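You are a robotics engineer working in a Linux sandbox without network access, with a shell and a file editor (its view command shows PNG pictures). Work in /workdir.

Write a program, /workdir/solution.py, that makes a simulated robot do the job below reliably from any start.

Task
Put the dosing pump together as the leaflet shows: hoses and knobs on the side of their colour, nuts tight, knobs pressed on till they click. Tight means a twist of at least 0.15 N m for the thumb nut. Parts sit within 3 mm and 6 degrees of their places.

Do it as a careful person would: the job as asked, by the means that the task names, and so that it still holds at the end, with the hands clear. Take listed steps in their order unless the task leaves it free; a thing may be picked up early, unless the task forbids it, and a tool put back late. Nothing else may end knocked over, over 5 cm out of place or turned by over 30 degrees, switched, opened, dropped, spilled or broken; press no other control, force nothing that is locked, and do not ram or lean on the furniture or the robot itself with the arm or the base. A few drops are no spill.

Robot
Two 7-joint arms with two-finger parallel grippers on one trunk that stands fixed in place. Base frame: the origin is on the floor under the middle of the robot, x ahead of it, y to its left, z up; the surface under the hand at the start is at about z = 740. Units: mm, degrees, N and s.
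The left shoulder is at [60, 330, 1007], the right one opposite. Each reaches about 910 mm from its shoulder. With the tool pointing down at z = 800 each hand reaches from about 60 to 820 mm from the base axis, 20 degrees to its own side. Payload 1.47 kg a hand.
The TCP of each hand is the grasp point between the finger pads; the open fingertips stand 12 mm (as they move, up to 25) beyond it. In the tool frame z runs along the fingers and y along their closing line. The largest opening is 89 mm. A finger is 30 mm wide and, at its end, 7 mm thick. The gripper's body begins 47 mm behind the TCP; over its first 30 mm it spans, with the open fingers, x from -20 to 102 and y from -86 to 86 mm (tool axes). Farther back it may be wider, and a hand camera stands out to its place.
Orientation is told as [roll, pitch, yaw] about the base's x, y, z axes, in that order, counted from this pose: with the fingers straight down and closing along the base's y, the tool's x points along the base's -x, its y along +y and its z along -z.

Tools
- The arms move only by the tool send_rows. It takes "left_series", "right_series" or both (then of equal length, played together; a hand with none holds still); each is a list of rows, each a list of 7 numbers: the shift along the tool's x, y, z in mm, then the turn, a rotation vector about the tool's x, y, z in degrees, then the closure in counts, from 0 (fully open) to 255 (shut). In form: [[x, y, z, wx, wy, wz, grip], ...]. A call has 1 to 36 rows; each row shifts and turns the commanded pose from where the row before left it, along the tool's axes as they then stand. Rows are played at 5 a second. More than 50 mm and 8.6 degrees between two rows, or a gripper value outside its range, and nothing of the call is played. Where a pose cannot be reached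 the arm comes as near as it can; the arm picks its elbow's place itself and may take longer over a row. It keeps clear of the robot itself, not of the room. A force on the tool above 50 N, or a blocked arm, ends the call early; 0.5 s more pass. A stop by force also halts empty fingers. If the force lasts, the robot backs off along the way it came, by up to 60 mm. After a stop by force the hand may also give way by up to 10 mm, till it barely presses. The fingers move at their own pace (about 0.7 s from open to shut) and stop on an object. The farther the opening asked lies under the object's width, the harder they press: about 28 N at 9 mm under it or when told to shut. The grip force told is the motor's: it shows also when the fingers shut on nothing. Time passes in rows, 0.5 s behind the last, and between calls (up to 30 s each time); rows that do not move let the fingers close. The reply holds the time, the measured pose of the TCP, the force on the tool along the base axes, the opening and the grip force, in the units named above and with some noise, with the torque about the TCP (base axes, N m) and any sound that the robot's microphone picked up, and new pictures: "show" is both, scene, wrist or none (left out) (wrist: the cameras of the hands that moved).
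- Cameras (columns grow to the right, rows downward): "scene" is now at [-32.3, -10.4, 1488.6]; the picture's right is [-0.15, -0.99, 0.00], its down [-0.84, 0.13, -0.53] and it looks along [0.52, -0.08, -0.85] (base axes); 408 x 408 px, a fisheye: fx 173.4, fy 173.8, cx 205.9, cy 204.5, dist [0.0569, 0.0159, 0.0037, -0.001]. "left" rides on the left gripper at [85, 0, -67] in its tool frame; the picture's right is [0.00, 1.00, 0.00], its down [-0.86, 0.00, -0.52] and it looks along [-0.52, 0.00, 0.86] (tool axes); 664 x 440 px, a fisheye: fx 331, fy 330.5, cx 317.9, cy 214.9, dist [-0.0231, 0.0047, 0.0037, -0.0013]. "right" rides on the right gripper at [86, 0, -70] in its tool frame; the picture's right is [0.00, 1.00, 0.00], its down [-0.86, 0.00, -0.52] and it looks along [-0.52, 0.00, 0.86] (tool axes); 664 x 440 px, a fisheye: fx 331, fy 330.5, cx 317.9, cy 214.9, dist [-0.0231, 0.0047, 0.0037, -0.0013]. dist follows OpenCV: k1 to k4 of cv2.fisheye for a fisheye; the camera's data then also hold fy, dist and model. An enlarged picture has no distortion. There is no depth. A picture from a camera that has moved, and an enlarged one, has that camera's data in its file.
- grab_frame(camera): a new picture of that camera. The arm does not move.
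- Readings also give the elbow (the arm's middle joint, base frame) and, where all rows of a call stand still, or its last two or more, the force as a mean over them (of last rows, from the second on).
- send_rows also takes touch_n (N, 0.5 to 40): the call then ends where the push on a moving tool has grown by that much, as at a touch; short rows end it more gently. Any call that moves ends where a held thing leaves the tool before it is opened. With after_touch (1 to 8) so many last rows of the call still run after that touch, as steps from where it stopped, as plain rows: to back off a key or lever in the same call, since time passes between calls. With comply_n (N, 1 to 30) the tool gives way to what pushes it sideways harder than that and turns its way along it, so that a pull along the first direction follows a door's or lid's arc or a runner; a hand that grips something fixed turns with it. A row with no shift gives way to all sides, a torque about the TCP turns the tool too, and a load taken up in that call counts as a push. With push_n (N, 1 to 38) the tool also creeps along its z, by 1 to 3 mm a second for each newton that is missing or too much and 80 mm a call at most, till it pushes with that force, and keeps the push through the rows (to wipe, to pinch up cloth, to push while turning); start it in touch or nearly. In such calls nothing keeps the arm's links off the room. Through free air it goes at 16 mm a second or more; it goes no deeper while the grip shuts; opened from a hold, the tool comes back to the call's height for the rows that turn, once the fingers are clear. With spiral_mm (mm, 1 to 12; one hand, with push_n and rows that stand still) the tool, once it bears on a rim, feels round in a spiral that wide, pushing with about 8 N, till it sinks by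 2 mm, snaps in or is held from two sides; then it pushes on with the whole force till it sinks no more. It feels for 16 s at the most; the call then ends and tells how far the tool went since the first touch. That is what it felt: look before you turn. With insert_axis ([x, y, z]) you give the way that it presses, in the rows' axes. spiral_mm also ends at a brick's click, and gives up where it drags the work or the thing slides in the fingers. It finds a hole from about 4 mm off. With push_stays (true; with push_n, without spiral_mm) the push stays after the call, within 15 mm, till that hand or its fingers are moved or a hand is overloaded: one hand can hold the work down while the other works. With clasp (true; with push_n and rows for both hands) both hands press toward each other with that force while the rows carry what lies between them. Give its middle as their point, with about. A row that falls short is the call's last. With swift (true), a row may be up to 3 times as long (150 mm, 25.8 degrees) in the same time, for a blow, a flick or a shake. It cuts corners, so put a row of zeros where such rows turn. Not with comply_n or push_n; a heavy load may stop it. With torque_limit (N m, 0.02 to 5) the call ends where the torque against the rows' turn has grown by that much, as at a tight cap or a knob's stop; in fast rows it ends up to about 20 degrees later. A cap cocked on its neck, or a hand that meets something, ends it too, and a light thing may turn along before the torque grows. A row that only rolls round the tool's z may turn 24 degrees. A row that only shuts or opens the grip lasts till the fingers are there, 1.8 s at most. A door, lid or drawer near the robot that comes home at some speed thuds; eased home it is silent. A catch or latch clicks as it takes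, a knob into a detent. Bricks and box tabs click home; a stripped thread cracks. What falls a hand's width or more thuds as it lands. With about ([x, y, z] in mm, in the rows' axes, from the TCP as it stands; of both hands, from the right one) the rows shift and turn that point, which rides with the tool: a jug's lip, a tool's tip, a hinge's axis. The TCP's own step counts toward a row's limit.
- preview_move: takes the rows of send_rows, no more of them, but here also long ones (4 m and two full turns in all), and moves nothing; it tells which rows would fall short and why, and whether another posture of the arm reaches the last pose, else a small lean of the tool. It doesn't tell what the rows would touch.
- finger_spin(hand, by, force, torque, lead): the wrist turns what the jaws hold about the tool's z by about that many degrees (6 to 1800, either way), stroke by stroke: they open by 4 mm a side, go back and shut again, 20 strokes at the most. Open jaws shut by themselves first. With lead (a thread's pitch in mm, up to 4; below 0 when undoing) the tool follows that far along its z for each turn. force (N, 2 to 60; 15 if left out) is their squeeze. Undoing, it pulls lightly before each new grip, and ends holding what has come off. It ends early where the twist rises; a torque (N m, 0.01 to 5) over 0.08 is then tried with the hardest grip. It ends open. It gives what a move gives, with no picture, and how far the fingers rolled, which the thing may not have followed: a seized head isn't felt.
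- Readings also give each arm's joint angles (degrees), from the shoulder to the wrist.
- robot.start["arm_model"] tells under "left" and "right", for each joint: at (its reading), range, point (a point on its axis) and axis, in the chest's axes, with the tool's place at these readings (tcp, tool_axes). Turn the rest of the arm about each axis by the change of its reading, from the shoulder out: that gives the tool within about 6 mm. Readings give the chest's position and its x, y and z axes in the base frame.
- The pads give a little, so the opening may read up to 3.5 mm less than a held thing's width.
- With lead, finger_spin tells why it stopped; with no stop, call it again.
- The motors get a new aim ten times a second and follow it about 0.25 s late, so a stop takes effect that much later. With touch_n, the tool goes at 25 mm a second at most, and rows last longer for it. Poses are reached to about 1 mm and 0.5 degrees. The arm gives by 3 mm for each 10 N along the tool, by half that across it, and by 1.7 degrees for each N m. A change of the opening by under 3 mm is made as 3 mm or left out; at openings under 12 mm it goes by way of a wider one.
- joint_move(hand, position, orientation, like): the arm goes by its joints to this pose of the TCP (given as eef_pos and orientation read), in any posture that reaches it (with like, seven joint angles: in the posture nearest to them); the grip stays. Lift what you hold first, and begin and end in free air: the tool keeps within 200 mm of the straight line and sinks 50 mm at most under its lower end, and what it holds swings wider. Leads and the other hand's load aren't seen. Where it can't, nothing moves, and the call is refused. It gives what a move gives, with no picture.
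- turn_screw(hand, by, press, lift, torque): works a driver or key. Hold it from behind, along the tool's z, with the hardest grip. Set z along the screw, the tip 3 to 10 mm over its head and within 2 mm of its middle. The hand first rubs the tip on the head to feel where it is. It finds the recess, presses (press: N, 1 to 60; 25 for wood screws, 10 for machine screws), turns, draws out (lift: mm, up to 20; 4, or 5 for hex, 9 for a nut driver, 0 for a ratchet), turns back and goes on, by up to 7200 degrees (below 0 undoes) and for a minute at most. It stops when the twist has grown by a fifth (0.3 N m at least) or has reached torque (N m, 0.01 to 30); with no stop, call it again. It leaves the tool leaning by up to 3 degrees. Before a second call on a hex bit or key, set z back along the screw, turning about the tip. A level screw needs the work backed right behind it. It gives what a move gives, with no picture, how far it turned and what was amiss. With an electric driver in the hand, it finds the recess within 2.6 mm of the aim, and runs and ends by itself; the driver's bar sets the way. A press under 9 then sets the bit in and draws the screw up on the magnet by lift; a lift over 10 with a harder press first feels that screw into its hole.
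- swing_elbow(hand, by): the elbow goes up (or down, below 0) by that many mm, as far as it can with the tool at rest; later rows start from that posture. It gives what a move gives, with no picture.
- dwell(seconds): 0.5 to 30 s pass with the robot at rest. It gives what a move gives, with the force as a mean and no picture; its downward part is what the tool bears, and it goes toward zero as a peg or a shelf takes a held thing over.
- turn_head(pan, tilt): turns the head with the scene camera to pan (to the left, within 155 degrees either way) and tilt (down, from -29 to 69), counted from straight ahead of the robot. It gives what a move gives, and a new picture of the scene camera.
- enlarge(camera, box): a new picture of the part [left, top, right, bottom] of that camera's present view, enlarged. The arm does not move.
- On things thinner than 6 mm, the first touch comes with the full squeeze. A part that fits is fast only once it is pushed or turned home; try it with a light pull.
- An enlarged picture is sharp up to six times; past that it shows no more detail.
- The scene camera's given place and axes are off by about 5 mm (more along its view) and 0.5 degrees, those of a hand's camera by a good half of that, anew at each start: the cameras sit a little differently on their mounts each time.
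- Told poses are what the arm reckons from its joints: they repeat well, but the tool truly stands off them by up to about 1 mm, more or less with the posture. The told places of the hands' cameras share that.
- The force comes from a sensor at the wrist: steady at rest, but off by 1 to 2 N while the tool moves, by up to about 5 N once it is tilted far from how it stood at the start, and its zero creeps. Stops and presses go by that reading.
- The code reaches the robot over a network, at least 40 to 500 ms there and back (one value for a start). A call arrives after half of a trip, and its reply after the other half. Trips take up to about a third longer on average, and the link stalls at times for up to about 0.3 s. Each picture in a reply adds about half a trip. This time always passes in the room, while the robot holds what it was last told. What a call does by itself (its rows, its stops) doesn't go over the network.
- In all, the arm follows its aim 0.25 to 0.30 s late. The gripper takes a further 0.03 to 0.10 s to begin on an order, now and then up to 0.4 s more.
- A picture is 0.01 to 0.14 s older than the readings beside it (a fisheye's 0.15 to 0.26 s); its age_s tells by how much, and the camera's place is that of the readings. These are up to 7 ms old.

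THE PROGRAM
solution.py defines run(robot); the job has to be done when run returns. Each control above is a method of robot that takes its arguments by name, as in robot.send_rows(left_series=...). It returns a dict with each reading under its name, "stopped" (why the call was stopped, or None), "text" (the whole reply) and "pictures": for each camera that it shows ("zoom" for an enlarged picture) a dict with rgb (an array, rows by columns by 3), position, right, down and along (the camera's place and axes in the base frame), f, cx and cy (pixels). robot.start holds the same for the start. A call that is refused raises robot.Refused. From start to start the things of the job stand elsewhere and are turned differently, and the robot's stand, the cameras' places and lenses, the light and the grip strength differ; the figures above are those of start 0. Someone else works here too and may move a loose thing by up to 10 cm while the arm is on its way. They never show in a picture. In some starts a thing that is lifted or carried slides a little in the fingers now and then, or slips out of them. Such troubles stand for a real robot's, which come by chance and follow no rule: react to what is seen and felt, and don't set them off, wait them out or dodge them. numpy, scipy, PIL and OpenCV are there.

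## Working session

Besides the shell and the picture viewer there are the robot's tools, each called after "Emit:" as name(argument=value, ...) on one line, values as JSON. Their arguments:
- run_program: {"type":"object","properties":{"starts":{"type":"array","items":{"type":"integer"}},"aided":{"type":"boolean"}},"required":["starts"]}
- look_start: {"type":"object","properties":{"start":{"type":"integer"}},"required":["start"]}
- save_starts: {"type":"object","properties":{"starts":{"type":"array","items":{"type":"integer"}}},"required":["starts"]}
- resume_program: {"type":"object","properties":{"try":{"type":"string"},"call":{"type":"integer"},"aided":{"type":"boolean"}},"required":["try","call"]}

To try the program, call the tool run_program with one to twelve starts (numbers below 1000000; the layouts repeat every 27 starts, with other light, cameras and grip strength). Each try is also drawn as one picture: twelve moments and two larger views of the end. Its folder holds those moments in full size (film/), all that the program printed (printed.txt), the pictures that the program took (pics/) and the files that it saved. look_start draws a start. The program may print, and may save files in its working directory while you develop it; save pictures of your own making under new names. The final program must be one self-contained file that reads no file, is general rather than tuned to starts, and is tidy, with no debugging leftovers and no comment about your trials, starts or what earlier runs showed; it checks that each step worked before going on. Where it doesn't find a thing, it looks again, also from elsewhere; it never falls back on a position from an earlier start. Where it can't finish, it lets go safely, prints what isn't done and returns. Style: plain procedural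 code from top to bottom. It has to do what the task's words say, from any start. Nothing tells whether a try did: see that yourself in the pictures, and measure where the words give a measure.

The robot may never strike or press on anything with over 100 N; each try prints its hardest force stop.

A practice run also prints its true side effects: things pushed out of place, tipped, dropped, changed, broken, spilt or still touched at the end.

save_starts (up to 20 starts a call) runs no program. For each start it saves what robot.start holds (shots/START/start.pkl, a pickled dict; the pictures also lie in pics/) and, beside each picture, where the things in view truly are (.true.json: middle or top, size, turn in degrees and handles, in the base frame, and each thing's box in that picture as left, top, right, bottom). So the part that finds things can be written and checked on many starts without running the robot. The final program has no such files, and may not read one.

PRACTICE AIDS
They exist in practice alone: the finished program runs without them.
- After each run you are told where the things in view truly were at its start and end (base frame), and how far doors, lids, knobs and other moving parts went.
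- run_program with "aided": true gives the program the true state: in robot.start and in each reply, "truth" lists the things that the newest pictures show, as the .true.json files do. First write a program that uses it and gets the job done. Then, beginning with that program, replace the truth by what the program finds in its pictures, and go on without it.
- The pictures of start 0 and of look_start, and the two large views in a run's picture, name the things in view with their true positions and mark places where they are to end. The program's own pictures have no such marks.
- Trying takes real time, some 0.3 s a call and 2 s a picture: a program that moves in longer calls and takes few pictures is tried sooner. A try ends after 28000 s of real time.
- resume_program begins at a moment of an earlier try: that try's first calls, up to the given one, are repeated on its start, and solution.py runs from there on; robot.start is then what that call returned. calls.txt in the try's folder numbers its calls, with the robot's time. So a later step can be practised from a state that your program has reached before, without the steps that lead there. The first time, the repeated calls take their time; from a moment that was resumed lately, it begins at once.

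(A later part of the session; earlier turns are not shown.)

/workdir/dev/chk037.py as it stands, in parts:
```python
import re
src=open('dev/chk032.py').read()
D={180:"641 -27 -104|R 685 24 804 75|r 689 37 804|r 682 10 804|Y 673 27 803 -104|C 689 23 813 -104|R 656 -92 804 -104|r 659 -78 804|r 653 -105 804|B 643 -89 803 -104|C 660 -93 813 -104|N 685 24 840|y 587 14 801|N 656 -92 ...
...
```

Emit:
run_program(starts=[191,192,193,194,195,198,199,200,207,214,223,224])

```text
start 191: the program ran to its end; ended at 951 s after 464 calls; force stops 0; side effects: none; picture: runs/043_start191/film.png
truly, at the start (base frame, mm): dosing pump middle [596.0, -93.0, 792.0], turned -10.0 degrees; pump rotor middle [578.0, 116.0, 756.0], turned -85.0 degrees; pump roller middle [553.0, 179.0, 753.0], turned -85.0 degrees; pump roller middle [603.0, 183.0, 753.0], turned -85.0 degrees; yellow pump hose middle [694.0, 141.0, 755.0], turned -85.0 degrees; pump cover middle [687.0, 255.0, 765.0], turned -85.0 degrees; pump rotor middle [565.0, -300.0, 756.0], turned -90.0 degrees; pump roller middle [545.0, -365.0, 753.0], turned -90.0 degrees; pump roller middle [595.0, -365.0, 753.0], turned -90.0 degrees; blue pump hose middle [682.0, -315.0, 755.0], turned -90.0 degrees; pump cover middle [685.0, -430.0, 765.0], turned -90.0 degrees; thumb nut middle [554.0, 229.0, 750.0], turned -85.0 degrees; yellow speed knob middle [584.0, 282.0, 753.0], turned -85.0 degrees; thumb nut middle [550.0, -415.0, 750.0], turned -90.0 degrees; blue speed knob middle [585.0, -465.0, 753.0], turned -90.0 degrees; brown detergent tray middle [637.0, 196.0, 746.0], turned -85.0 degrees
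truly, at the end (base frame, mm): dosing pump middle [596.0, -93.0, 792.0], turned -10.0 degrees; pump rotor middle [542.0, -53.0, 804.0], turned -7.0 degrees; pump roller middle [556.0, -55.0, 804.0], turned -73.0 degrees; pump roller middle [674.0, -76.0, 804.0], turned -131.0 degrees; yellow pump hose middle [540.0, -65.0, 803.0], turned -10.0 degrees; pump cover middle [543.0, -48.0, 813.0], turned -11.0 degrees; pump rotor middle [660.0, -74.0, 804.0], turned 170.0 degrees; pump roller middle [528.0, -52.0, 804.0], turned 77.0 degrees; pump roller middle [647.0, -71.0, 804.0], turned -125.0 degrees; blue pump hose middle [658.0, -87.0, 803.0], turned -10.0 degrees; pump cover middle [660.0, -69.0, 813.0], turned -10.0 degrees; thumb nut middle [542.0, -53.0, 840.0], turned -112.0 degrees; yellow speed knob middle [558.0, -149.0, 801.0], turned -115.0 degrees; thumb nut middle [660.0, -75.0, 840.0], turned -93.0 degrees; blue speed knob middle [611.0, -159.0, 801.0], turned -79.0 degrees; brown rinse aid tray middle [630.0, -375.0, 746.0], turned -90.0 degrees
A roller could not be taken where it was last seen.
The pump is put together.

start 192: the program ran to its end; ended at 1040 s after 450 calls; force stops 0; side effects: none; picture: runs/043_start192/film.png
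truly, at the start (base frame, mm): dosing pump middle [596.0, -46.0, 792.0], turned 78.0 degrees; pump rotor middle [518.0, 173.0, 756.0], turned -88.0 degrees; pump roller middle [495.0, 237.0, 753.0], turned -88.0 degrees; pump roller middle [545.0, 239.0, 753.0], turned -88.0 degrees; yellow pump hose middle [635.0, 193.0, 755.0], turned -88.0 degrees; pump cover middle [633.0, 308.0, 765.0], turned -88.0 degrees; pump rotor middle [515.0, -250.0, 756.0], turned -90.0 degrees; pump roller middle [495.0, -315.0, 753.0], turned -90.0 degrees; pump roller middle [545.0, -315.0, 753.0], turned -90.0 degrees; blue pump hose middle [632.0, -265.0, 755.0], turned -90.0 degrees; pump cover middle [635.0, -380.0, 765.0], turned -90.0 degrees; thumb nut middle [498.0, 287.0, 750.0], turned -88.0 degrees; yellow speed knob middle [531.0, 339.0, 753.0], turned -88.0 degrees; thumb nut middle [500.0, -365.0, 750.0], turned -90.0 degrees; blue speed knob middle [535.0, -415.0, 753.0], turned -90.0 degrees; brown rinse aid tray middle [580.0, -325.0, 746.0], turned -90.0 degrees
truly, at the end (base frame, mm): dosing pump middle [592.0, -47.0, 792.0], turned 76.0 degrees; pump rotor middle [548.0, -98.0, 804.0], turned -104.0 degrees; pump roller middle [574.0, 4.0, 804.0], turned -171.0 degrees; pump roller middle [545.0, -111.0, 804.0], turned -171.0 degrees; yellow pump hose middle [560.0, -101.0, 803.0], turned 76.0 degrees; pump cover middle [543.0, -97.0, 813.0], turned 76.0 degrees; pump rotor middle [577.0, 18.0, 804.0], turned -103.0 degrees; pump roller middle [552.0, -84.0, 804.0], turned -14.0 degrees; pump roller middle [580.0, 32.0, 804.0], turned -14.0 degrees; blue pump hose middle [590.0, 16.0, 803.0], turned 76.0 degrees; pump cover middle [572.0, 19.0, 813.0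], turned 75.0 degrees; thumb nut middle [577.0, 19.0, 840.0], turned -132.0 degrees; yellow speed knob middle [645.0, -88.0, 801.0], turned -111.0 degrees; thumb nut middle [548.0, -98.0, 840.0], turned -92.0 degrees; blue speed knob middle [658.0, -36.0, 801.0], turned -74.0 degrees; spray rose middle [540.0, -655.0, 754.0], turned -90.0 degrees
The pump is put together.

start 193: the program ran to its end; ended at 1128 s after 458 calls; force stops 0; side effects: none; picture: runs/043_start193/film.png
truly, at the start (base frame, mm): dosing pump middle [540.0, -33.0, 792.0], turned 86.0 degrees; pump rotor middle [515.0, 170.0, 756.0], turned -90.0 degrees; pump roller middle [495.0, 235.0, 753.0], turned -90.0 degrees; pump roller middle [545.0, 235.0, 753.0], turned -90.0 degrees; yellow pump hose middle [632.0, 185.0, 755.0], turned -90.0 degrees; pump cover middle [635.0, 300.0, 765.0], turned -90.0 degrees; pump rotor middle [515.0, -250.0, 756.0], turned -90.0 degrees; pump roller middle [495.0, -315.0, 753.0], turned -90.0 degrees; pump roller middle [545.0, -315.0, 753.0], turned -90.0 degrees; blue pump hose middle [632.0, -265.0, 755.0], turned -90.0 degrees; pump cover middle [635.0, -380.0, 765.0], turned -90.0 degrees; thumb nut middle [500.0, 285.0, 750.0], turned -90.0 degrees; yellow speed knob middle [535.0, 335.0, 753.0], turned -90.0 degrees; thumb nut middle [500.0, -365.0, 750.0], turned -90.0 degrees; blue speed knob middle [535.0, -415.0, 753.0], turned -90.0 degrees; brown detergent tray middle [580.0, 245.0, 746.0], turned -90.0 degrees
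truly, at the end (base frame, mm): dosing pump middle [540.0, -33.0, 792.0], turned 86.0 degrees; pump rotor middle [506.0, -90.0, 804.0], turned -93.0 degrees; pump roller middle [505.0, -105.0, 804.0], turned -163.0 degrees; pump roller middle [515.0, 15.0, 804.0], turned -163.0 degrees; yellow pump hose middle [518.0, -91.0, 803.0], turned 86.0 degrees; pump cover middle [501.0, -90.0, 813.0], turned 87.0 degrees; pump rotor middle [514.0, 29.0, 804.0], turned -91.0 degrees; pump roller middle [515.0, 43.0, 804.0], turned 0.0 degrees; pump roller middle [506.0, -76.0, 804.0], turned -3.0 degrees; blue pump hose middle [527.0, 29.0, 803.0], turned 86.0 degrees; pump cover middle [509.0, 29.0, 813.0], turned 86.0 degrees; thumb nut middle [505.0, -90.0, 840.0], turned -164.0 degrees; yellow speed knob middle [600.0, -64.0, 801.0], turned -144.0 degrees; thumb nut middle [514.0, 29.0, 840.0], turned -77.0 degrees; blue speed knob middle [603.0, -10.0, 801.0], turned -64.0 degrees; spray rose middle [540.0, -655.0, 754.0], turned -90.0 degrees
A hose could not be taken where it was last seen.
The pump is put together.

start 194: the program ran to its end; ended at 1020 s after 458 calls; force stops 0; side effects: none; picture: runs/043_start194/film.png
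truly, at the start (base frame, mm): dosing pump middle [544.0, -37.0, 792.0], turned -6.0 degrees; pump rotor middle [513.0, 230.0, 756.0], turned -92.0 degrees; pump roller middle [495.0, 295.0, 753.0], turned -92.0 degrees; pump roller middle [545.0, 294.0, 753.0], turned -92.0 degrees; yellow pump hose middle [630.0, 241.0, 755.0], turned -92.0 degrees; pump cover middle [637.0, 356.0, 765.0], turned -92.0 degrees; pump rotor middle [515.0, -200.0, 756.0], turned -90.0 degrees; pump roller middle [495.0, -265.0, 753.0], turned -90.0 degrees; pump roller middle [545.0, -265.0, 753.0], turned -90.0 degrees; blue pump hose middle [632.0, -215.0, 755.0], turned -90.0 degrees; pump cover middle [635.0, -330.0, 765.0], turned -90.0 degrees; thumb nut middle [501.0, 345.0, 750.0], turned -92.0 degrees; yellow speed knob middle [538.0, 394.0, 753.0], turned -92.0 degrees; thumb nut middle [500.0, -315.0, 750.0], turned -90.0 degrees; blue speed knob middle [535.0, -365.0, 753.0], turned -90.0 degrees; brown detergent tray middle [580.0, 302.0, 746.0], turned -92.0 degrees
truly, at the end (base frame, mm): dosing pump middle [544.0, -37.0, 792.0], turned -6.0 degrees; pump rotor middle [488.0, 0.0, 804.0], turned -6.0 degrees; pump roller middle [502.0, -2.0, 804.0], turned -98.0 degrees; pump roller middle [593.0, -11.0, 804.0], turned -97.0 degrees; yellow pump hose middle [486.0, -13.0, 803.0], turned -6.0 degrees; pump cover middle [608.0, -8.0, 813.0], turned -6.0 degrees; pump rotor middle [606.0, -13.0, 804.0], turned -6.0 degrees; pump roller middle [620.0, -14.0, 804.0], turned -95.0 degrees; pump roller middle [474.0, 1.0, 804.0], turned 85.0 degrees; blue pump hose middle [606.0, -25.0, 803.0], turned -6.0 degrees; pump cover middle [488.0, 5.0, 813.0], turned -6.0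 degrees; thumb nut middle [607.0, -13.0, 840.0], turned -129.0 degrees; yellow speed knob middle [511.0, -96.0, 801.0], turned -131.0 degrees; thumb nut middle [487.0, -1.0, 840.0], turned -51.0 degrees; blue speed knob middle [565.0, -101.0, 801.0], turned -76.0 degrees; spray rose middle [540.0, -605.0, 754.0], turned -90.0 degrees
A roller could not be taken where it was last seen.
The pump is put together.

start 195: the program ran to its end; ended at 932 s after 463 calls; force stops 0; side effects: none; picture: runs/043_start195/film.png
truly, at the start (base frame, mm): dosing pump middle [574.0, -87.0, 792.0], turned -89.0 degrees; pump rotor middle [517.0, 128.0, 756.0], turned -89.0 degrees; pump roller middle [496.0, 192.0, 753.0], turned -89.0 degrees; pump roller middle [546.0, 193.0, 753.0], turned -89.0 degrees; yellow pump hose middle [634.0, 144.0, 755.0], turned -89.0 degrees; pump cover middle [635.0, 259.0, 765.0], turned -89.0 degrees; pump rotor middle [515.0, -300.0, 756.0], turned -90.0 degrees; pump roller middle [495.0, -365.0, 753.0], turned -90.0 degrees; pump roller middle [545.0, -365.0, 753.0], turned -90.0 degrees; blue pump hose middle [632.0, -315.0, 755.0], turned -90.0 degrees; pump cover middle [635.0, -430.0, 765.0], turned -90.0 degrees; thumb nut middle [501.0, 242.0, 750.0], turned -89.0 degrees; yellow speed knob middle [535.0, 293.0, 753.0], turned -89.0 degrees; thumb nut middle [500.0, -415.0, 750.0], turned -90.0 degrees; blue speed knob middle [535.0, -465.0, 753.0], turned -90.0 degrees; brown rinse aid tray middle [580.0, -375.0, 746.0], turned -90.0 degrees
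truly, at the end (base frame, mm): dosing pump middle [574.0, -88.0, 792.0], turned -89.0 degrees; pump rotor middle [605.0, -147.0, 804.0], turned -89.0 degrees; pump roller middle [605.0, -134.0, 804.0], turned -60.0 degrees; pump roller middle [603.0, -42.0, 804.0], turned -157.0 degrees; yellow pump hose middle [591.0, -28.0, 803.0], turned -89.0 degrees; pump cover middle [608.0, -26.0, 813.0], turned -89.0 degrees; pump rotor middle [603.0, -28.0, 804.0], turned 91.0 degrees; pump roller middle [605.0, -161.0, 804.0], turned 164.0 degrees; pump roller middle [602.0, -13.0, 804.0], turned 0.0 degrees; blue pump hose middle [592.0, -148.0, 803.0], turned -89.0 degrees; pump cover middle [609.0, -147.0, 813.0], turned -89.0 degrees; thumb nut middle [603.0, -27.0, 840.0], turned -114.0 degrees; yellow speed knob middle [511.0, -61.0, 801.0], turned -118.0 degrees; thumb nut middle [604.0, -147.0, 840.0], turned -76.0 degrees; blue speed knob middle [512.0, -115.0, 801.0], turned -80.0 degrees; brown rinse aid tray middle [580.0, -375.0, 746.0], turned -90.0 degrees
A roller could not be taken where it was last seen.
The pump is put together.

start 198: the program ran to its end; ended at 950 s after 459 calls; force stops 0; side effects: none; picture: runs/043_start198/film.png
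truly, at the start (base frame, mm): dosing pump middle [612.0, -92.0, 792.0], turned -41.0 degrees; pump rotor middle [615.0, 120.0, 756.0], turned -90.0 degrees; pump roller middle [595.0, 185.0, 753.0], turned -90.0 degrees; pump roller middle [645.0, 185.0, 753.0], turned -90.0 degrees; yellow pump hose middle [732.0, 135.0, 755.0], turned -90.0 degrees; pump cover middle [735.0, 250.0, 765.0], turned -90.0 degrees; pump rotor middle [615.0, -300.0, 756.0], turned -90.0 degrees; pump roller middle [595.0, -365.0, 753.0], turned -90.0 degrees; pump roller middle [645.0, -365.0, 753.0], turned -90.0 degrees; blue pump hose middle [732.0, -315.0, 755.0], turned -90.0 degrees; pump cover middle [735.0, -430.0, 765.0], turned -90.0 degrees; thumb nut middle [600.0, 235.0, 750.0], turned -90.0 degrees; yellow speed knob middle [635.0, 285.0, 753.0], turned -90.0 degrees; thumb nut middle [600.0, -415.0, 750.0], turned -90.0 degrees; blue speed knob middle [635.0, -465.0, 753.0], turned -90.0 degrees; brown detergent tray middle [680.0, 195.0, 746.0], turned -90.0 degrees
truly, at the end (base frame, mm): dosing pump middle [612.0, -91.0, 792.0], turned -41.0 degrees; pump rotor middle [586.0, -29.0, 804.0], turned -40.0 degrees; pump roller middle [597.0, -38.0, 804.0], turned -109.0 degrees; pump roller middle [576.0, -21.0, 804.0], turned -110.0 degrees; yellow pump hose middle [578.0, -39.0, 803.0], turned -41.0 degrees; pump cover middle [589.0, -25.0, 813.0], turned -41.0 degrees; pump rotor middle [677.0, -107.0, 804.0], turned -41.0 degrees; pump roller middle [688.0, -116.0, 804.0], turned -131.0 degrees; pump roller middle [667.0, -98.0, 804.0], turned 49.0 degrees; blue pump hose middle [669.0, -117.0, 803.0], turned -41.0 degrees; pump cover middle [681.0, -103.0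, 813.0], turned -41.0 degrees; thumb nut middle [586.0, -29.0, 840.0], turned -108.0 degrees; yellow speed knob middle [551.0, -120.0, 801.0], turned -151.0 degrees; thumb nut middle [677.0, -107.0, 840.0], turned -89.0 degrees; blue speed knob middle [592.0, -155.0, 801.0], turned -71.0 degrees; spray rose middle [640.0, -705.0, 754.0], turned -90.0 degrees
A rotor could not be taken where it was last seen.
The pump is put together.

start 199: the program ran to its end; ended at 1097 s after 471 calls; force stops 0; side effects: none; picture: runs/043_start199/film.png
truly, at the start (base frame, mm): dosing pump middle [571.0, -88.0, 792.0], turned -180.0 degrees; pump rotor middle [570.0, 120.0, 756.0], turned -90.0 degrees; pump roller middle [551.0, 186.0, 753.0], turned -90.0 degrees; pump roller middle [601.0, 185.0, 753.0], turned -90.0 degrees; yellow pump hose middle [688.0, 135.0, 755.0], turned -90.0 degrees; pump cover middle [691.0, 250.0, 765.0], turned -90.0 degrees; pump rotor middle [565.0, -300.0, 756.0], turned -90.0 degrees; pump roller middle [545.0, -365.0, 753.0], turned -90.0 degrees; pump roller middle [595.0, -365.0, 753.0], turned -90.0 degrees; blue pump hose middle [682.0, -315.0, 755.0], turned -90.0 degrees; pump cover middle [685.0, -430.0, 765.0], turned -90.0 degrees; thumb nut middle [556.0, 236.0, 750.0], turned -90.0 degrees; yellow speed knob middle [591.0, 285.0, 753.0], turned -90.0 degrees; thumb nut middle [550.0, -415.0, 750.0], turned -90.0 degrees; blue speed knob middle [585.0, -465.0, 753.0], turned -90.0 degrees; brown detergent tray middle [636.0, 195.0, 746.0], turned -90.0 degrees
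truly, at the end (base frame, mm): dosing pump middle [566.0, -92.0, 792.0], turned 178.0 degrees; pump rotor middle [505.0, -119.0, 804.0], turned -2.0 degrees; pump roller middle [519.0, -120.0, 804.0], turned -159.0 degrees; pump roller middle [492.0, -119.0, 804.0], turned 109.0 degrees; yellow pump hose middle [625.0, -112.0, 803.0], turned 178.0 degrees; pump cover middle [505.0, -124.0, 813.0], turned 177.0 degrees; pump rotor middle [625.0, -124.0, 804.0], turned 178.0 degrees; pump roller middle [639.0, -124.0, 804.0], turned -92.0 degrees; pump roller middle [611.0, -123.0, 804.0], turned -92.0 degrees; blue pump hose middle [506.0, -107.0, 803.0], turned 177.0 degrees; pump cover middle [624.0, -129.0, 813.0], turned 177.0 degrees; thumb nut middle [505.0, -119.0, 840.0], turned -129.0 degrees; yellow speed knob middle [596.0, -31.0, 801.0], turned -133.0 degrees; thumb nut middle [625.0, -124.0, 840.0], turned -66.0 degrees; blue speed knob middle [542.0, -29.0, 801.0], turned -36.0 degrees; spray rose middle [590.0, -705.0, 754.0], turned -90.0 degrees
A roller could not be taken where it was last seen.
The pump is put together.

start 200: the program ran to its end; ended at 979 s after 461 calls; force stops 0; side effects: none; picture: runs/043_start200/film.png
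truly, at the start (base frame, mm): dosing pump middle [499.0, -37.0, 792.0], turned -164.0 degrees; pump rotor middle [529.0, 159.0, 756.0], turned -80.0 degrees; pump roller middle [497.0, 219.0, 753.0], turned -80.0 degrees; pump roller middle [547.0, 228.0, 753.0], turned -80.0 degrees; yellow pump hose middle [641.0, 195.0, 755.0], turned -80.0 degrees; pump cover middle [624.0, 308.0, 765.0], turned -80.0 degrees; pump rotor middle [527.0, -244.0, 756.0], turned -99.0 degrees; pump roller middle [497.0, -305.0, 753.0], turned -99.0 degrees; pump roller middle [547.0, -313.0, 753.0], turned -99.0 degrees; blue pump hose middle [641.0, -277.0, 755.0], turned -99.0 degrees; pump cover middle [625.0, -391.0, 765.0], turned -99.0 degrees; thumb nut middle [493.0, 269.0, 750.0], turned -80.0 degrees; yellow speed knob middle [519.0, 325.0, 753.0], turned -80.0 degrees; thumb nut middle [494.0, -355.0, 750.0], turned -99.0 degrees; blue speed knob middle [521.0, -410.0, 753.0], turned -99.0 degrees; brown detergent tray middle [579.0, 244.0, 746.0], turned -80.0 degrees
truly, at the end (base frame, mm): dosing pump middle [497.0, -39.0, 792.0], turned -165.0 degrees; pump rotor middle [563.0, -52.0, 804.0], turned -165.0 degrees; pump roller middle [434.0, -88.0, 804.0], turned 135.0 degrees; pump roller middle [550.0, -56.0, 804.0], turned 134.0 degrees; yellow pump hose middle [560.0, -40.0, 803.0], turned -165.0 degrees; pump cover middle [449.0, -89.0, 813.0], turned -165.0 degrees; pump rotor middle [447.0, -84.0, 804.0], turned -164.0 degrees; pump roller middle [461.0, -80.0, 804.0], turned -84.0 degrees; pump roller middle [576.0, -48.0, 804.0], turned -84.0 degrees; blue pump hose middle [444.0, -71.0, 803.0], turned -165.0 degrees; pump cover middle [564.0,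 -56.0, 813.0], turned -165.0 degrees; thumb nut middle [563.0, -52.0, 840.0], turned -122.0 degrees; yellow speed knob middle [507.0, 28.0, 801.0], turned -102.0 degrees; thumb nut middle [447.0, -83.0, 840.0], turned -99.0 degrees; blue speed knob middle [455.0, 14.0, 801.0], turned -23.0 degrees; spray rose middle [540.0, -655.0, 754.0], turned -90.0 degrees
A rotor could not be taken where it was last seen.
The pump is put together.

start 207: the program ran to its end; ended at 1072 s after 478 calls; force stops 0; side effects: none; picture: runs/043_start207/film.png
truly, at the start (base frame, mm): dosing pump middle [697.0, -44.0, 792.0], turned -103.0 degrees; pump rotor middle [611.0, 189.0, 756.0], turned -98.0 degrees; pump roller middle [600.0, 256.0, 753.0], turned -98.0 degrees; pump roller middle [649.0, 249.0, 753.0], turned -98.0 degrees; yellow pump hose middle [729.0, 188.0, 755.0], turned -98.0 degrees; pump cover middle [747.0, 302.0, 765.0], turned -98.0 degrees; pump rotor middle [615.0, -250.0, 756.0], turned -90.0 degrees; pump roller middle [595.0, -315.0, 753.0], turned -90.0 degrees; pump roller middle [645.0, -315.0, 753.0], turned -90.0 degrees; blue pump hose middle [732.0, -265.0, 755.0], turned -90.0 degrees; pump cover middle [735.0, -380.0, 765.0], turned -90.0 degrees; thumb nut middle [611.0, 305.0, 750.0], turned -98.0 degrees; yellow speed knob middle [653.0, 350.0, 753.0], turned -98.0 degrees; thumb nut middle [600.0, -365.0, 750.0], turned -90.0 degrees; blue speed knob middle [635.0, -415.0, 753.0], turned -90.0 degrees
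truly, at the end (base frame, mm): dosing pump middle [640.0, -29.0, 792.0], turned -105.0 degrees; pump rotor middle [684.0, 21.0, 804.0], turned 76.0 degrees; pump roller middle [681.0, 7.0, 804.0], turned 157.0 degrees; pump roller middle [687.0, 34.0, 804.0], turned -22.0 degrees; yellow pump hose middle [672.0, 24.0, 803.0], turned -105.0 degrees; pump cover middle [689.0, 20.0, 813.0], turned -105.0 degrees; pump rotor middle [654.0, -95.0, 804.0], turned -104.0 degrees; pump roller middle [658.0, -81.0, 804.0], turned -73.0 degrees; pump roller middle [651.0, -108.0, 804.0], turned 165.0 degrees; blue pump hose middle [642.0, -91.0, 803.0], turned -105.0 degrees; pump cover middle [658.0, -97.0, 813.0], turned -107.0 degrees; thumb nut middle [684.0, 21.0, 840.0], turned -157.0 degrees; yellow speed knob middle [587.0, 13.0, 801.0], turned -143.0 degrees; thumb nut middle [653.0, -95.0, 840.0], turned -70.0 degrees; blue speed knob middle [573.0, -40.0, 801.0], turned -55.0 degrees; spray rose middle [640.0, -655.0, 754.0], turned -90.0 degrees
A roller could not be taken where it was last seen.
The pump is put together.

start 214: the program ran to its end; ended at 931 s after 465 calls; force stops 0; side effects: none; picture: runs/043_start214/film.png
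truly, at the start (base frame, mm): dosing pump middle [669.0, 69.0, 792.0], turned 31.0 degrees; pump rotor middle [665.0, 270.0, 756.0], turned -90.0 degrees; pump roller middle [645.0, 335.0, 753.0], turned -90.0 degrees; pump roller middle [695.0, 335.0, 753.0], turned -90.0 degrees; yellow pump hose middle [782.0, 285.0, 755.0], turned -90.0 degrees; pump cover middle [785.0, 400.0, 765.0], turned -90.0 degrees; pump rotor middle [670.0, -155.0, 756.0], turned -93.0 degrees; pump roller middle [646.0, -219.0, 753.0], turned -93.0 degrees; pump roller middle [696.0, -222.0, 753.0], turned -93.0 degrees; blue pump hose middle [786.0, -177.0, 755.0], turned -93.0 degrees; pump cover middle [782.0, -292.0, 765.0], turned -93.0 degrees; thumb nut middle [650.0, 385.0, 750.0], turned -90.0 degrees; yellow speed knob middle [685.0, 435.0, 753.0], turned -90.0 degrees; thumb nut middle [648.0, -269.0, 750.0], turned -93.0 degrees; blue speed knob middle [680.0, -321.0, 753.0], turned -93.0 degrees; brown rinse aid tray middle [731.0, -234.0, 746.0], turned -93.0 degrees
truly, at the end (base frame, mm): dosing pump middle [582.0, 66.0, 792.0], turned 29.0 degrees; pump rotor middle [620.0, 122.0, 804.0], turned 26.0 degrees; pump roller middle [632.0, 127.0, 804.0], turned -66.0 degrees; pump roller middle [607.0, 116.0, 804.0], turned 109.0 degrees; yellow pump hose middle [521.0, 52.0, 803.0], turned 29.0 degrees; pump cover middle [616.0, 126.0, 813.0], turned 31.0 degrees; pump rotor middle [515.0, 64.0, 804.0], turned -151.0 degrees; pump roller middle [528.0, 70.0, 804.0], turned -85.0 degrees; pump roller middle [503.0, 57.0, 804.0], turned -65.0 degrees; blue pump hose middle [626.0, 110.0, 803.0], turned 29.0 degrees; pump cover middle [513.0, 68.0, 813.0], turned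 30.0 degrees; thumb nut middle [620.0, 122.0, 840.0], turned -136.0 degrees; yellow speed knob middle [589.0, -1.0, 801.0], turned -121.0 degrees; thumb nut middle [515.0, 63.0, 840.0], turned -59.0 degrees; blue speed knob middle [636.0, 25.0, 801.0], turned -45.0 degrees; spray rose middle [690.0, -555.0, 754.0], turned -90.0 degrees
The pump is put together.

start 223: the program ran to its end; ended at 989 s after 477 calls; force stops 0; side effects: none; picture: runs/043_start223/film.png
truly, at the start (base frame, mm): dosing pump middle [664.0, -85.0, 792.0], turned 102.0 degrees; pump rotor middle [615.0, 120.0, 756.0], turned -90.0 degrees; pump roller middle [595.0, 185.0, 753.0], turned -90.0 degrees; pump roller middle [645.0, 185.0, 753.0], turned -90.0 degrees; yellow pump hose middle [732.0, 135.0, 755.0], turned -90.0 degrees; pump cover middle [735.0, 250.0, 765.0], turned -90.0 degrees; pump rotor middle [615.0, -315.0, 756.0], turned -85.0 degrees; pump roller middle [601.0, -382.0, 753.0], turned -85.0 degrees; pump roller middle [651.0, -377.0, 753.0], turned -85.0 degrees; blue pump hose middle [733.0, -320.0, 755.0], turned -85.0 degrees; pump cover middle [746.0, -434.0, 765.0], turned -85.0 degrees; thumb nut middle [600.0, 235.0, 750.0], turned -90.0 degrees; yellow speed knob middle [635.0, 285.0, 753.0], turned -90.0 degrees; thumb nut middle [610.0, -431.0, 750.0], turned -85.0 degrees; blue speed knob middle [649.0, -478.0, 753.0], turned -85.0 degrees; brown detergent tray middle [680.0, 195.0, 746.0], turned -90.0 degrees
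truly, at the end (base frame, mm): dosing pump middle [634.0, -86.0, 792.0], turned 103.0 degrees; pump rotor middle [591.0, -34.0, 804.0], turned 103.0 degrees; pump roller middle [595.0, -48.0, 804.0], turned -168.0 degrees; pump roller middle [588.0, -21.0, 804.0], turned 34.0 degrees; yellow pump hose middle [631.0, -148.0, 803.0], turned 103.0 degrees; pump cover middle [587.0, -36.0, 813.0], turned 103.0 degrees; pump rotor middle [619.0, -151.0, 804.0], turned -77.0 degrees; pump roller middle [616.0, -138.0, 804.0], turned 19.0 degrees; pump roller middle [623.0, -164.0, 804.0], turned -161.0 degrees; blue pump hose middle [603.0, -32.0, 803.0], turned 103.0 degrees; pump cover middle [614.0, -152.0, 813.0], turned 101.0 degrees; thumb nut middle [591.0, -34.0, 840.0], turned -137.0 degrees; yellow speed knob middle [701.0, -98.0, 801.0], turned -127.0 degrees; thumb nut middle [619.0, -151.0, 840.0], turned -90.0 degrees; blue speed knob middle [688.0, -46.0, 801.0], turned -41.0 degrees; spray rose middle [640.0, -705.0, 754.0], turned -90.0 degrees
A roller could not be taken where it was last seen.
The pump is put together.

start 224: the program ran to its end; ended at 949 s after 482 calls; force stops 0; side effects: none; picture: runs/043_start224/film.png
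truly, at the start (base frame, mm): dosing pump middle [686.0, -145.0, 792.0], turned -88.0 degrees; pump rotor middle [617.0, 80.0, 756.0], turned -91.0 degrees; pump roller middle [598.0, 145.0, 753.0], turned -91.0 degrees; pump roller middle [648.0, 144.0, 753.0], turned -91.0 degrees; yellow pump hose middle [735.0, 93.0, 755.0], turned -91.0 degrees; pump cover middle [739.0, 208.0, 765.0], turned -91.0 degrees; pump rotor middle [615.0, -350.0, 756.0], turned -90.0 degrees; pump roller middle [595.0, -415.0, 753.0], turned -90.0 degrees; pump roller middle [645.0, -415.0, 753.0], turned -90.0 degrees; blue pump hose middle [732.0, -365.0, 755.0], turned -90.0 degrees; pump cover middle [735.0, -480.0, 765.0], turned -90.0 degrees; thumb nut middle [604.0, 195.0, 750.0], turned -91.0 degrees; yellow speed knob middle [640.0, 245.0, 753.0], turned -91.0 degrees; thumb nut middle [600.0, -465.0, 750.0], turned -90.0 degrees; blue speed knob middle [635.0, -515.0, 753.0], turned -90.0 degrees; brown detergent tray middle [684.0, 154.0, 746.0], turned -91.0 degrees
truly, at the end (base frame, mm): dosing pump middle [611.0, -136.0, 792.0], turned -86.0 degrees; pump rotor middle [637.0, -75.0, 804.0], turned -87.0 degrees; pump roller middle [638.0, -88.0, 804.0], turned 3.0 degrees; pump roller middle [636.0, -61.0, 804.0], turned 24.0 degrees; yellow pump hose middle [625.0, -76.0, 803.0], turned -86.0 degrees; pump cover middle [641.0, -74.0, 813.0], turned -86.0 degrees; pump rotor middle [645.0, -194.0, 804.0], turned 94.0 degrees; pump roller middle [644.0, -180.0, 804.0], turned 4.0 degrees; pump roller middle [646.0, -208.0, 804.0], turned -177.0 degrees; blue pump hose middle [632.0, -195.0, 803.0], turned -87.0 degrees; pump cover middle [650.0, -193.0,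 813.0], turned -86.0 degrees; thumb nut middle [637.0, -74.0, 840.0], turned -112.0 degrees; yellow speed knob middle [547.0, -113.0, 801.0], turned -120.0 degrees; thumb nut middle [644.0, -194.0, 840.0], turned -72.0 degrees; blue speed knob middle [551.0, -167.0, 801.0], turned -76.0 degrees; brown rinse aid tray middle [680.0, -425.0, 746.0], turned -90.0 degrees
The pump is put together.
```

```bash
cd /workdir; cat > dev/chk043.py <<'EOF'
import re
src=open('dev/chk032.py').read()
D={191:"596 -93 -10|R 542 -53 804 -7|r 556 -55 804|r 674 -76 804|Y 540 -65 803 -10|C 543 -48 813 -11|R 660 -74 804 170|r 528 -52 804|r 647 -71 804|B 658 -87 803 -10|C 660 -69 813 -10|N 542 -53 840|y 558 -149 801|N 660 -75 840|b 611 -159 801",
192:"592 -47 76|R 548 -98 804 -104|r 574 4 804|r 545 -111 804|Y 560 -101 803 76|C 543 -97 813 76|R 577 18 804 -103|r 552 -84 804|r 580 32 804|B 590 16 803 76|C 572 19 813 75|N 577 19 840|y 645 -88 801|N 548 -98 840|b 658 -36 801",
193:"540 -33 86|R 506 -90 804 -93|r 505 -105 804|r 515 15 804|Y 518 -91 803 86|C 501 -90 813 87|R 514 29 804 -91|r 515 43 804|r 506 -76 804|B 527 29 803 86|C 509 29 813 86|N 505 -90 840|y 600 -64 801|N 514 29 840|b 603 -10 801",
194:"544 -37 -6|R 488 0 804 -6|r 502 -2 804|r 593 -11 804|Y 486 -13 803 -6|C 608 -8 813 -6|R 606 -13 804 -6|r 620 -14 804|r 474 1 804|B 606 -25 803 -6|C 488 5 813 -6|N 607 -13 840|y 511 -96 801|N 487 -1 840|b 565 -101 801",
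195:"574 -88 -89|R 605 -147 804 -89|r 605 -134 804|r 603 -42 804|Y 591 -28 803 -89|C 608 -26 813 -89|R 603 -28 804 91|r 605 -161 804|r 602 -13 804|B 592 -148 803 -89|C 609 -147 813 -89|N 603 -27 840|y 511 -61 801|N 604 -147 840|b 512 -115 801",
198:"612 -91 -41|R 586 -29 804 -40|r 597 -38 804|r 576 -21 804|Y 578 -39 803 -41|C 589 -25 813 -41|R 677 -107 804 -41|r 688 -116 804|r 667 -98 804|B 669 -117 803 -41|C 681 -103 813 -41|N 586 -29 840|y 551 -120 801|N 677 -107 840|b 592 -155 801",
199:"566 -92 178|R 505 -119 804 -2|r 519 -120 804|r 492 -119 804|Y 625 -112 803 178|C 505 -124 813 177|R 625 -124 804 178|r 639 -124 804|r 611 -123 804|B 506 -107 803 177|C 624 -129 813 177|N 505 -119 840|y 596 -31 801|N 625 -124 840|b 542 -29 801",
200:"497 -39 -165|R 563 -52 804 -165|r 434 -88 804|r 550 -56 804|Y 560 -40 803 -165|C 449 -89 813 -165|R 447 -84 804 -164|r 461 -80 804|r 576 -48 804|B 444 -71 803 -165|C 564 -56 813 -165|N 563 -52 840|y 507 28 801|N 447 -83 840|b 455 14 801",
207:"640 -29 -105|R 684 21 804 76|r 681 7 804|r 687 34 804|Y 672 24 803 -105|C 689 20 813 -105|R 654 -95 804 -104|r 658 -81 804|r 651 -108 804|B 642 -91 803 -105|C 658 -97 813 -107|N 684 21 840|y 587 13 801|N 653 -95 840|b 573 -40 801",
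214:"582 66 29|R 620 122 804 26|r 632 127 804|r 607 116 804|Y 521 52 803 29|C 616 126 813 31|R 515 64 804 -151|r 528 70 804|r 503 57 804|B 626 110 803 29|C 513 68 813 30|N 620 122 840|y 589 -1 801|N 515 63 840|b 636 25 801",
223:"634 -86 103|R 591 -34 804 103|r 595 -48 804|r 588 -21 804|Y 631 -148 803 103|C 587 -36 813 103|R 619 -151 804 -77|r 616 -138 804|r 623 -164 804|B 603 -32 803 103|C 614 -152 813 101|N 591 -34 840|y 701 -98 801|N 619 -151 840|b 688 -46 801",
224:"611 -136 -86|R 637 -75 804 -87|r 638 -88 804|r 636 -61 804|Y 625 -76 803 -86|C 641 -74 813 -86|R 645 -194 804 94|r 644 -180 804|r 646 -208 804|B 632 -195 803 -87|C 650 -193 813 -86|N 637 -74 840|y 547 -113 801|N 644 -194 840|b 551 -167 801"}
import numpy as np
exec(src[src.index("G={"):])
EOF
python dev/chk043.py; ls runs/043_start191; for s in 191 192 193 194 195 198 199 200 207 214 223 224; do echo $s $(grep -c "rose to the torque" runs/043_start$s/calls.txt) $(grep -ciE "click|snap" runs/043_start$s/calls.txt) $(grep -ci "thud\|crack" runs/043_start$s/calls.txt); done
```

```text
191 listed 14 distinct seats 14 worst mm 1.4 r worst deg 3.0 R
192 listed 14 distinct seats 14 worst mm 0.9 r worst deg 1.0 R
193 listed 14 distinct seats 14 worst mm 1.7 r worst deg 3.0 R
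194 listed 14 distinct seats 14 worst mm 1.2 r worst deg 0.0 Y
195 listed 14 distinct seats 14 worst mm 1.4 C worst deg 0.0 Y
198 listed 14 distinct seats 14 worst mm 1.2 r worst deg 1.0 R
199 listed 14 distinct seats 14 worst mm 1.1 r worst deg 1.0 C
200 listed 14 distinct seats 14 worst mm 1.3 C worst deg 1.0 R
207 listed 14 distinct seats 14 worst mm 1.3 r worst deg 2.0 C
214 listed 14 distinct seats 14 worst mm 1.6 r worst deg 3.0 R
223 listed 14 distinct seats 14 worst mm 1.8 r worst deg 2.0 C
224 listed 14 distinct seats 14 worst mm 1.2 Y worst deg 1.0 R
calls.txt
film
film.png
pics
printed.txt
solution.py
191 0 0 0
192 0 0 0
193 0 0 0
194 0 0 0
195 0 0 0
198 0 0 0
199 0 0 0
200 0 0 0
207 0 0 0
214 0 0 0
223 0 0 0
224 0 0 0
```

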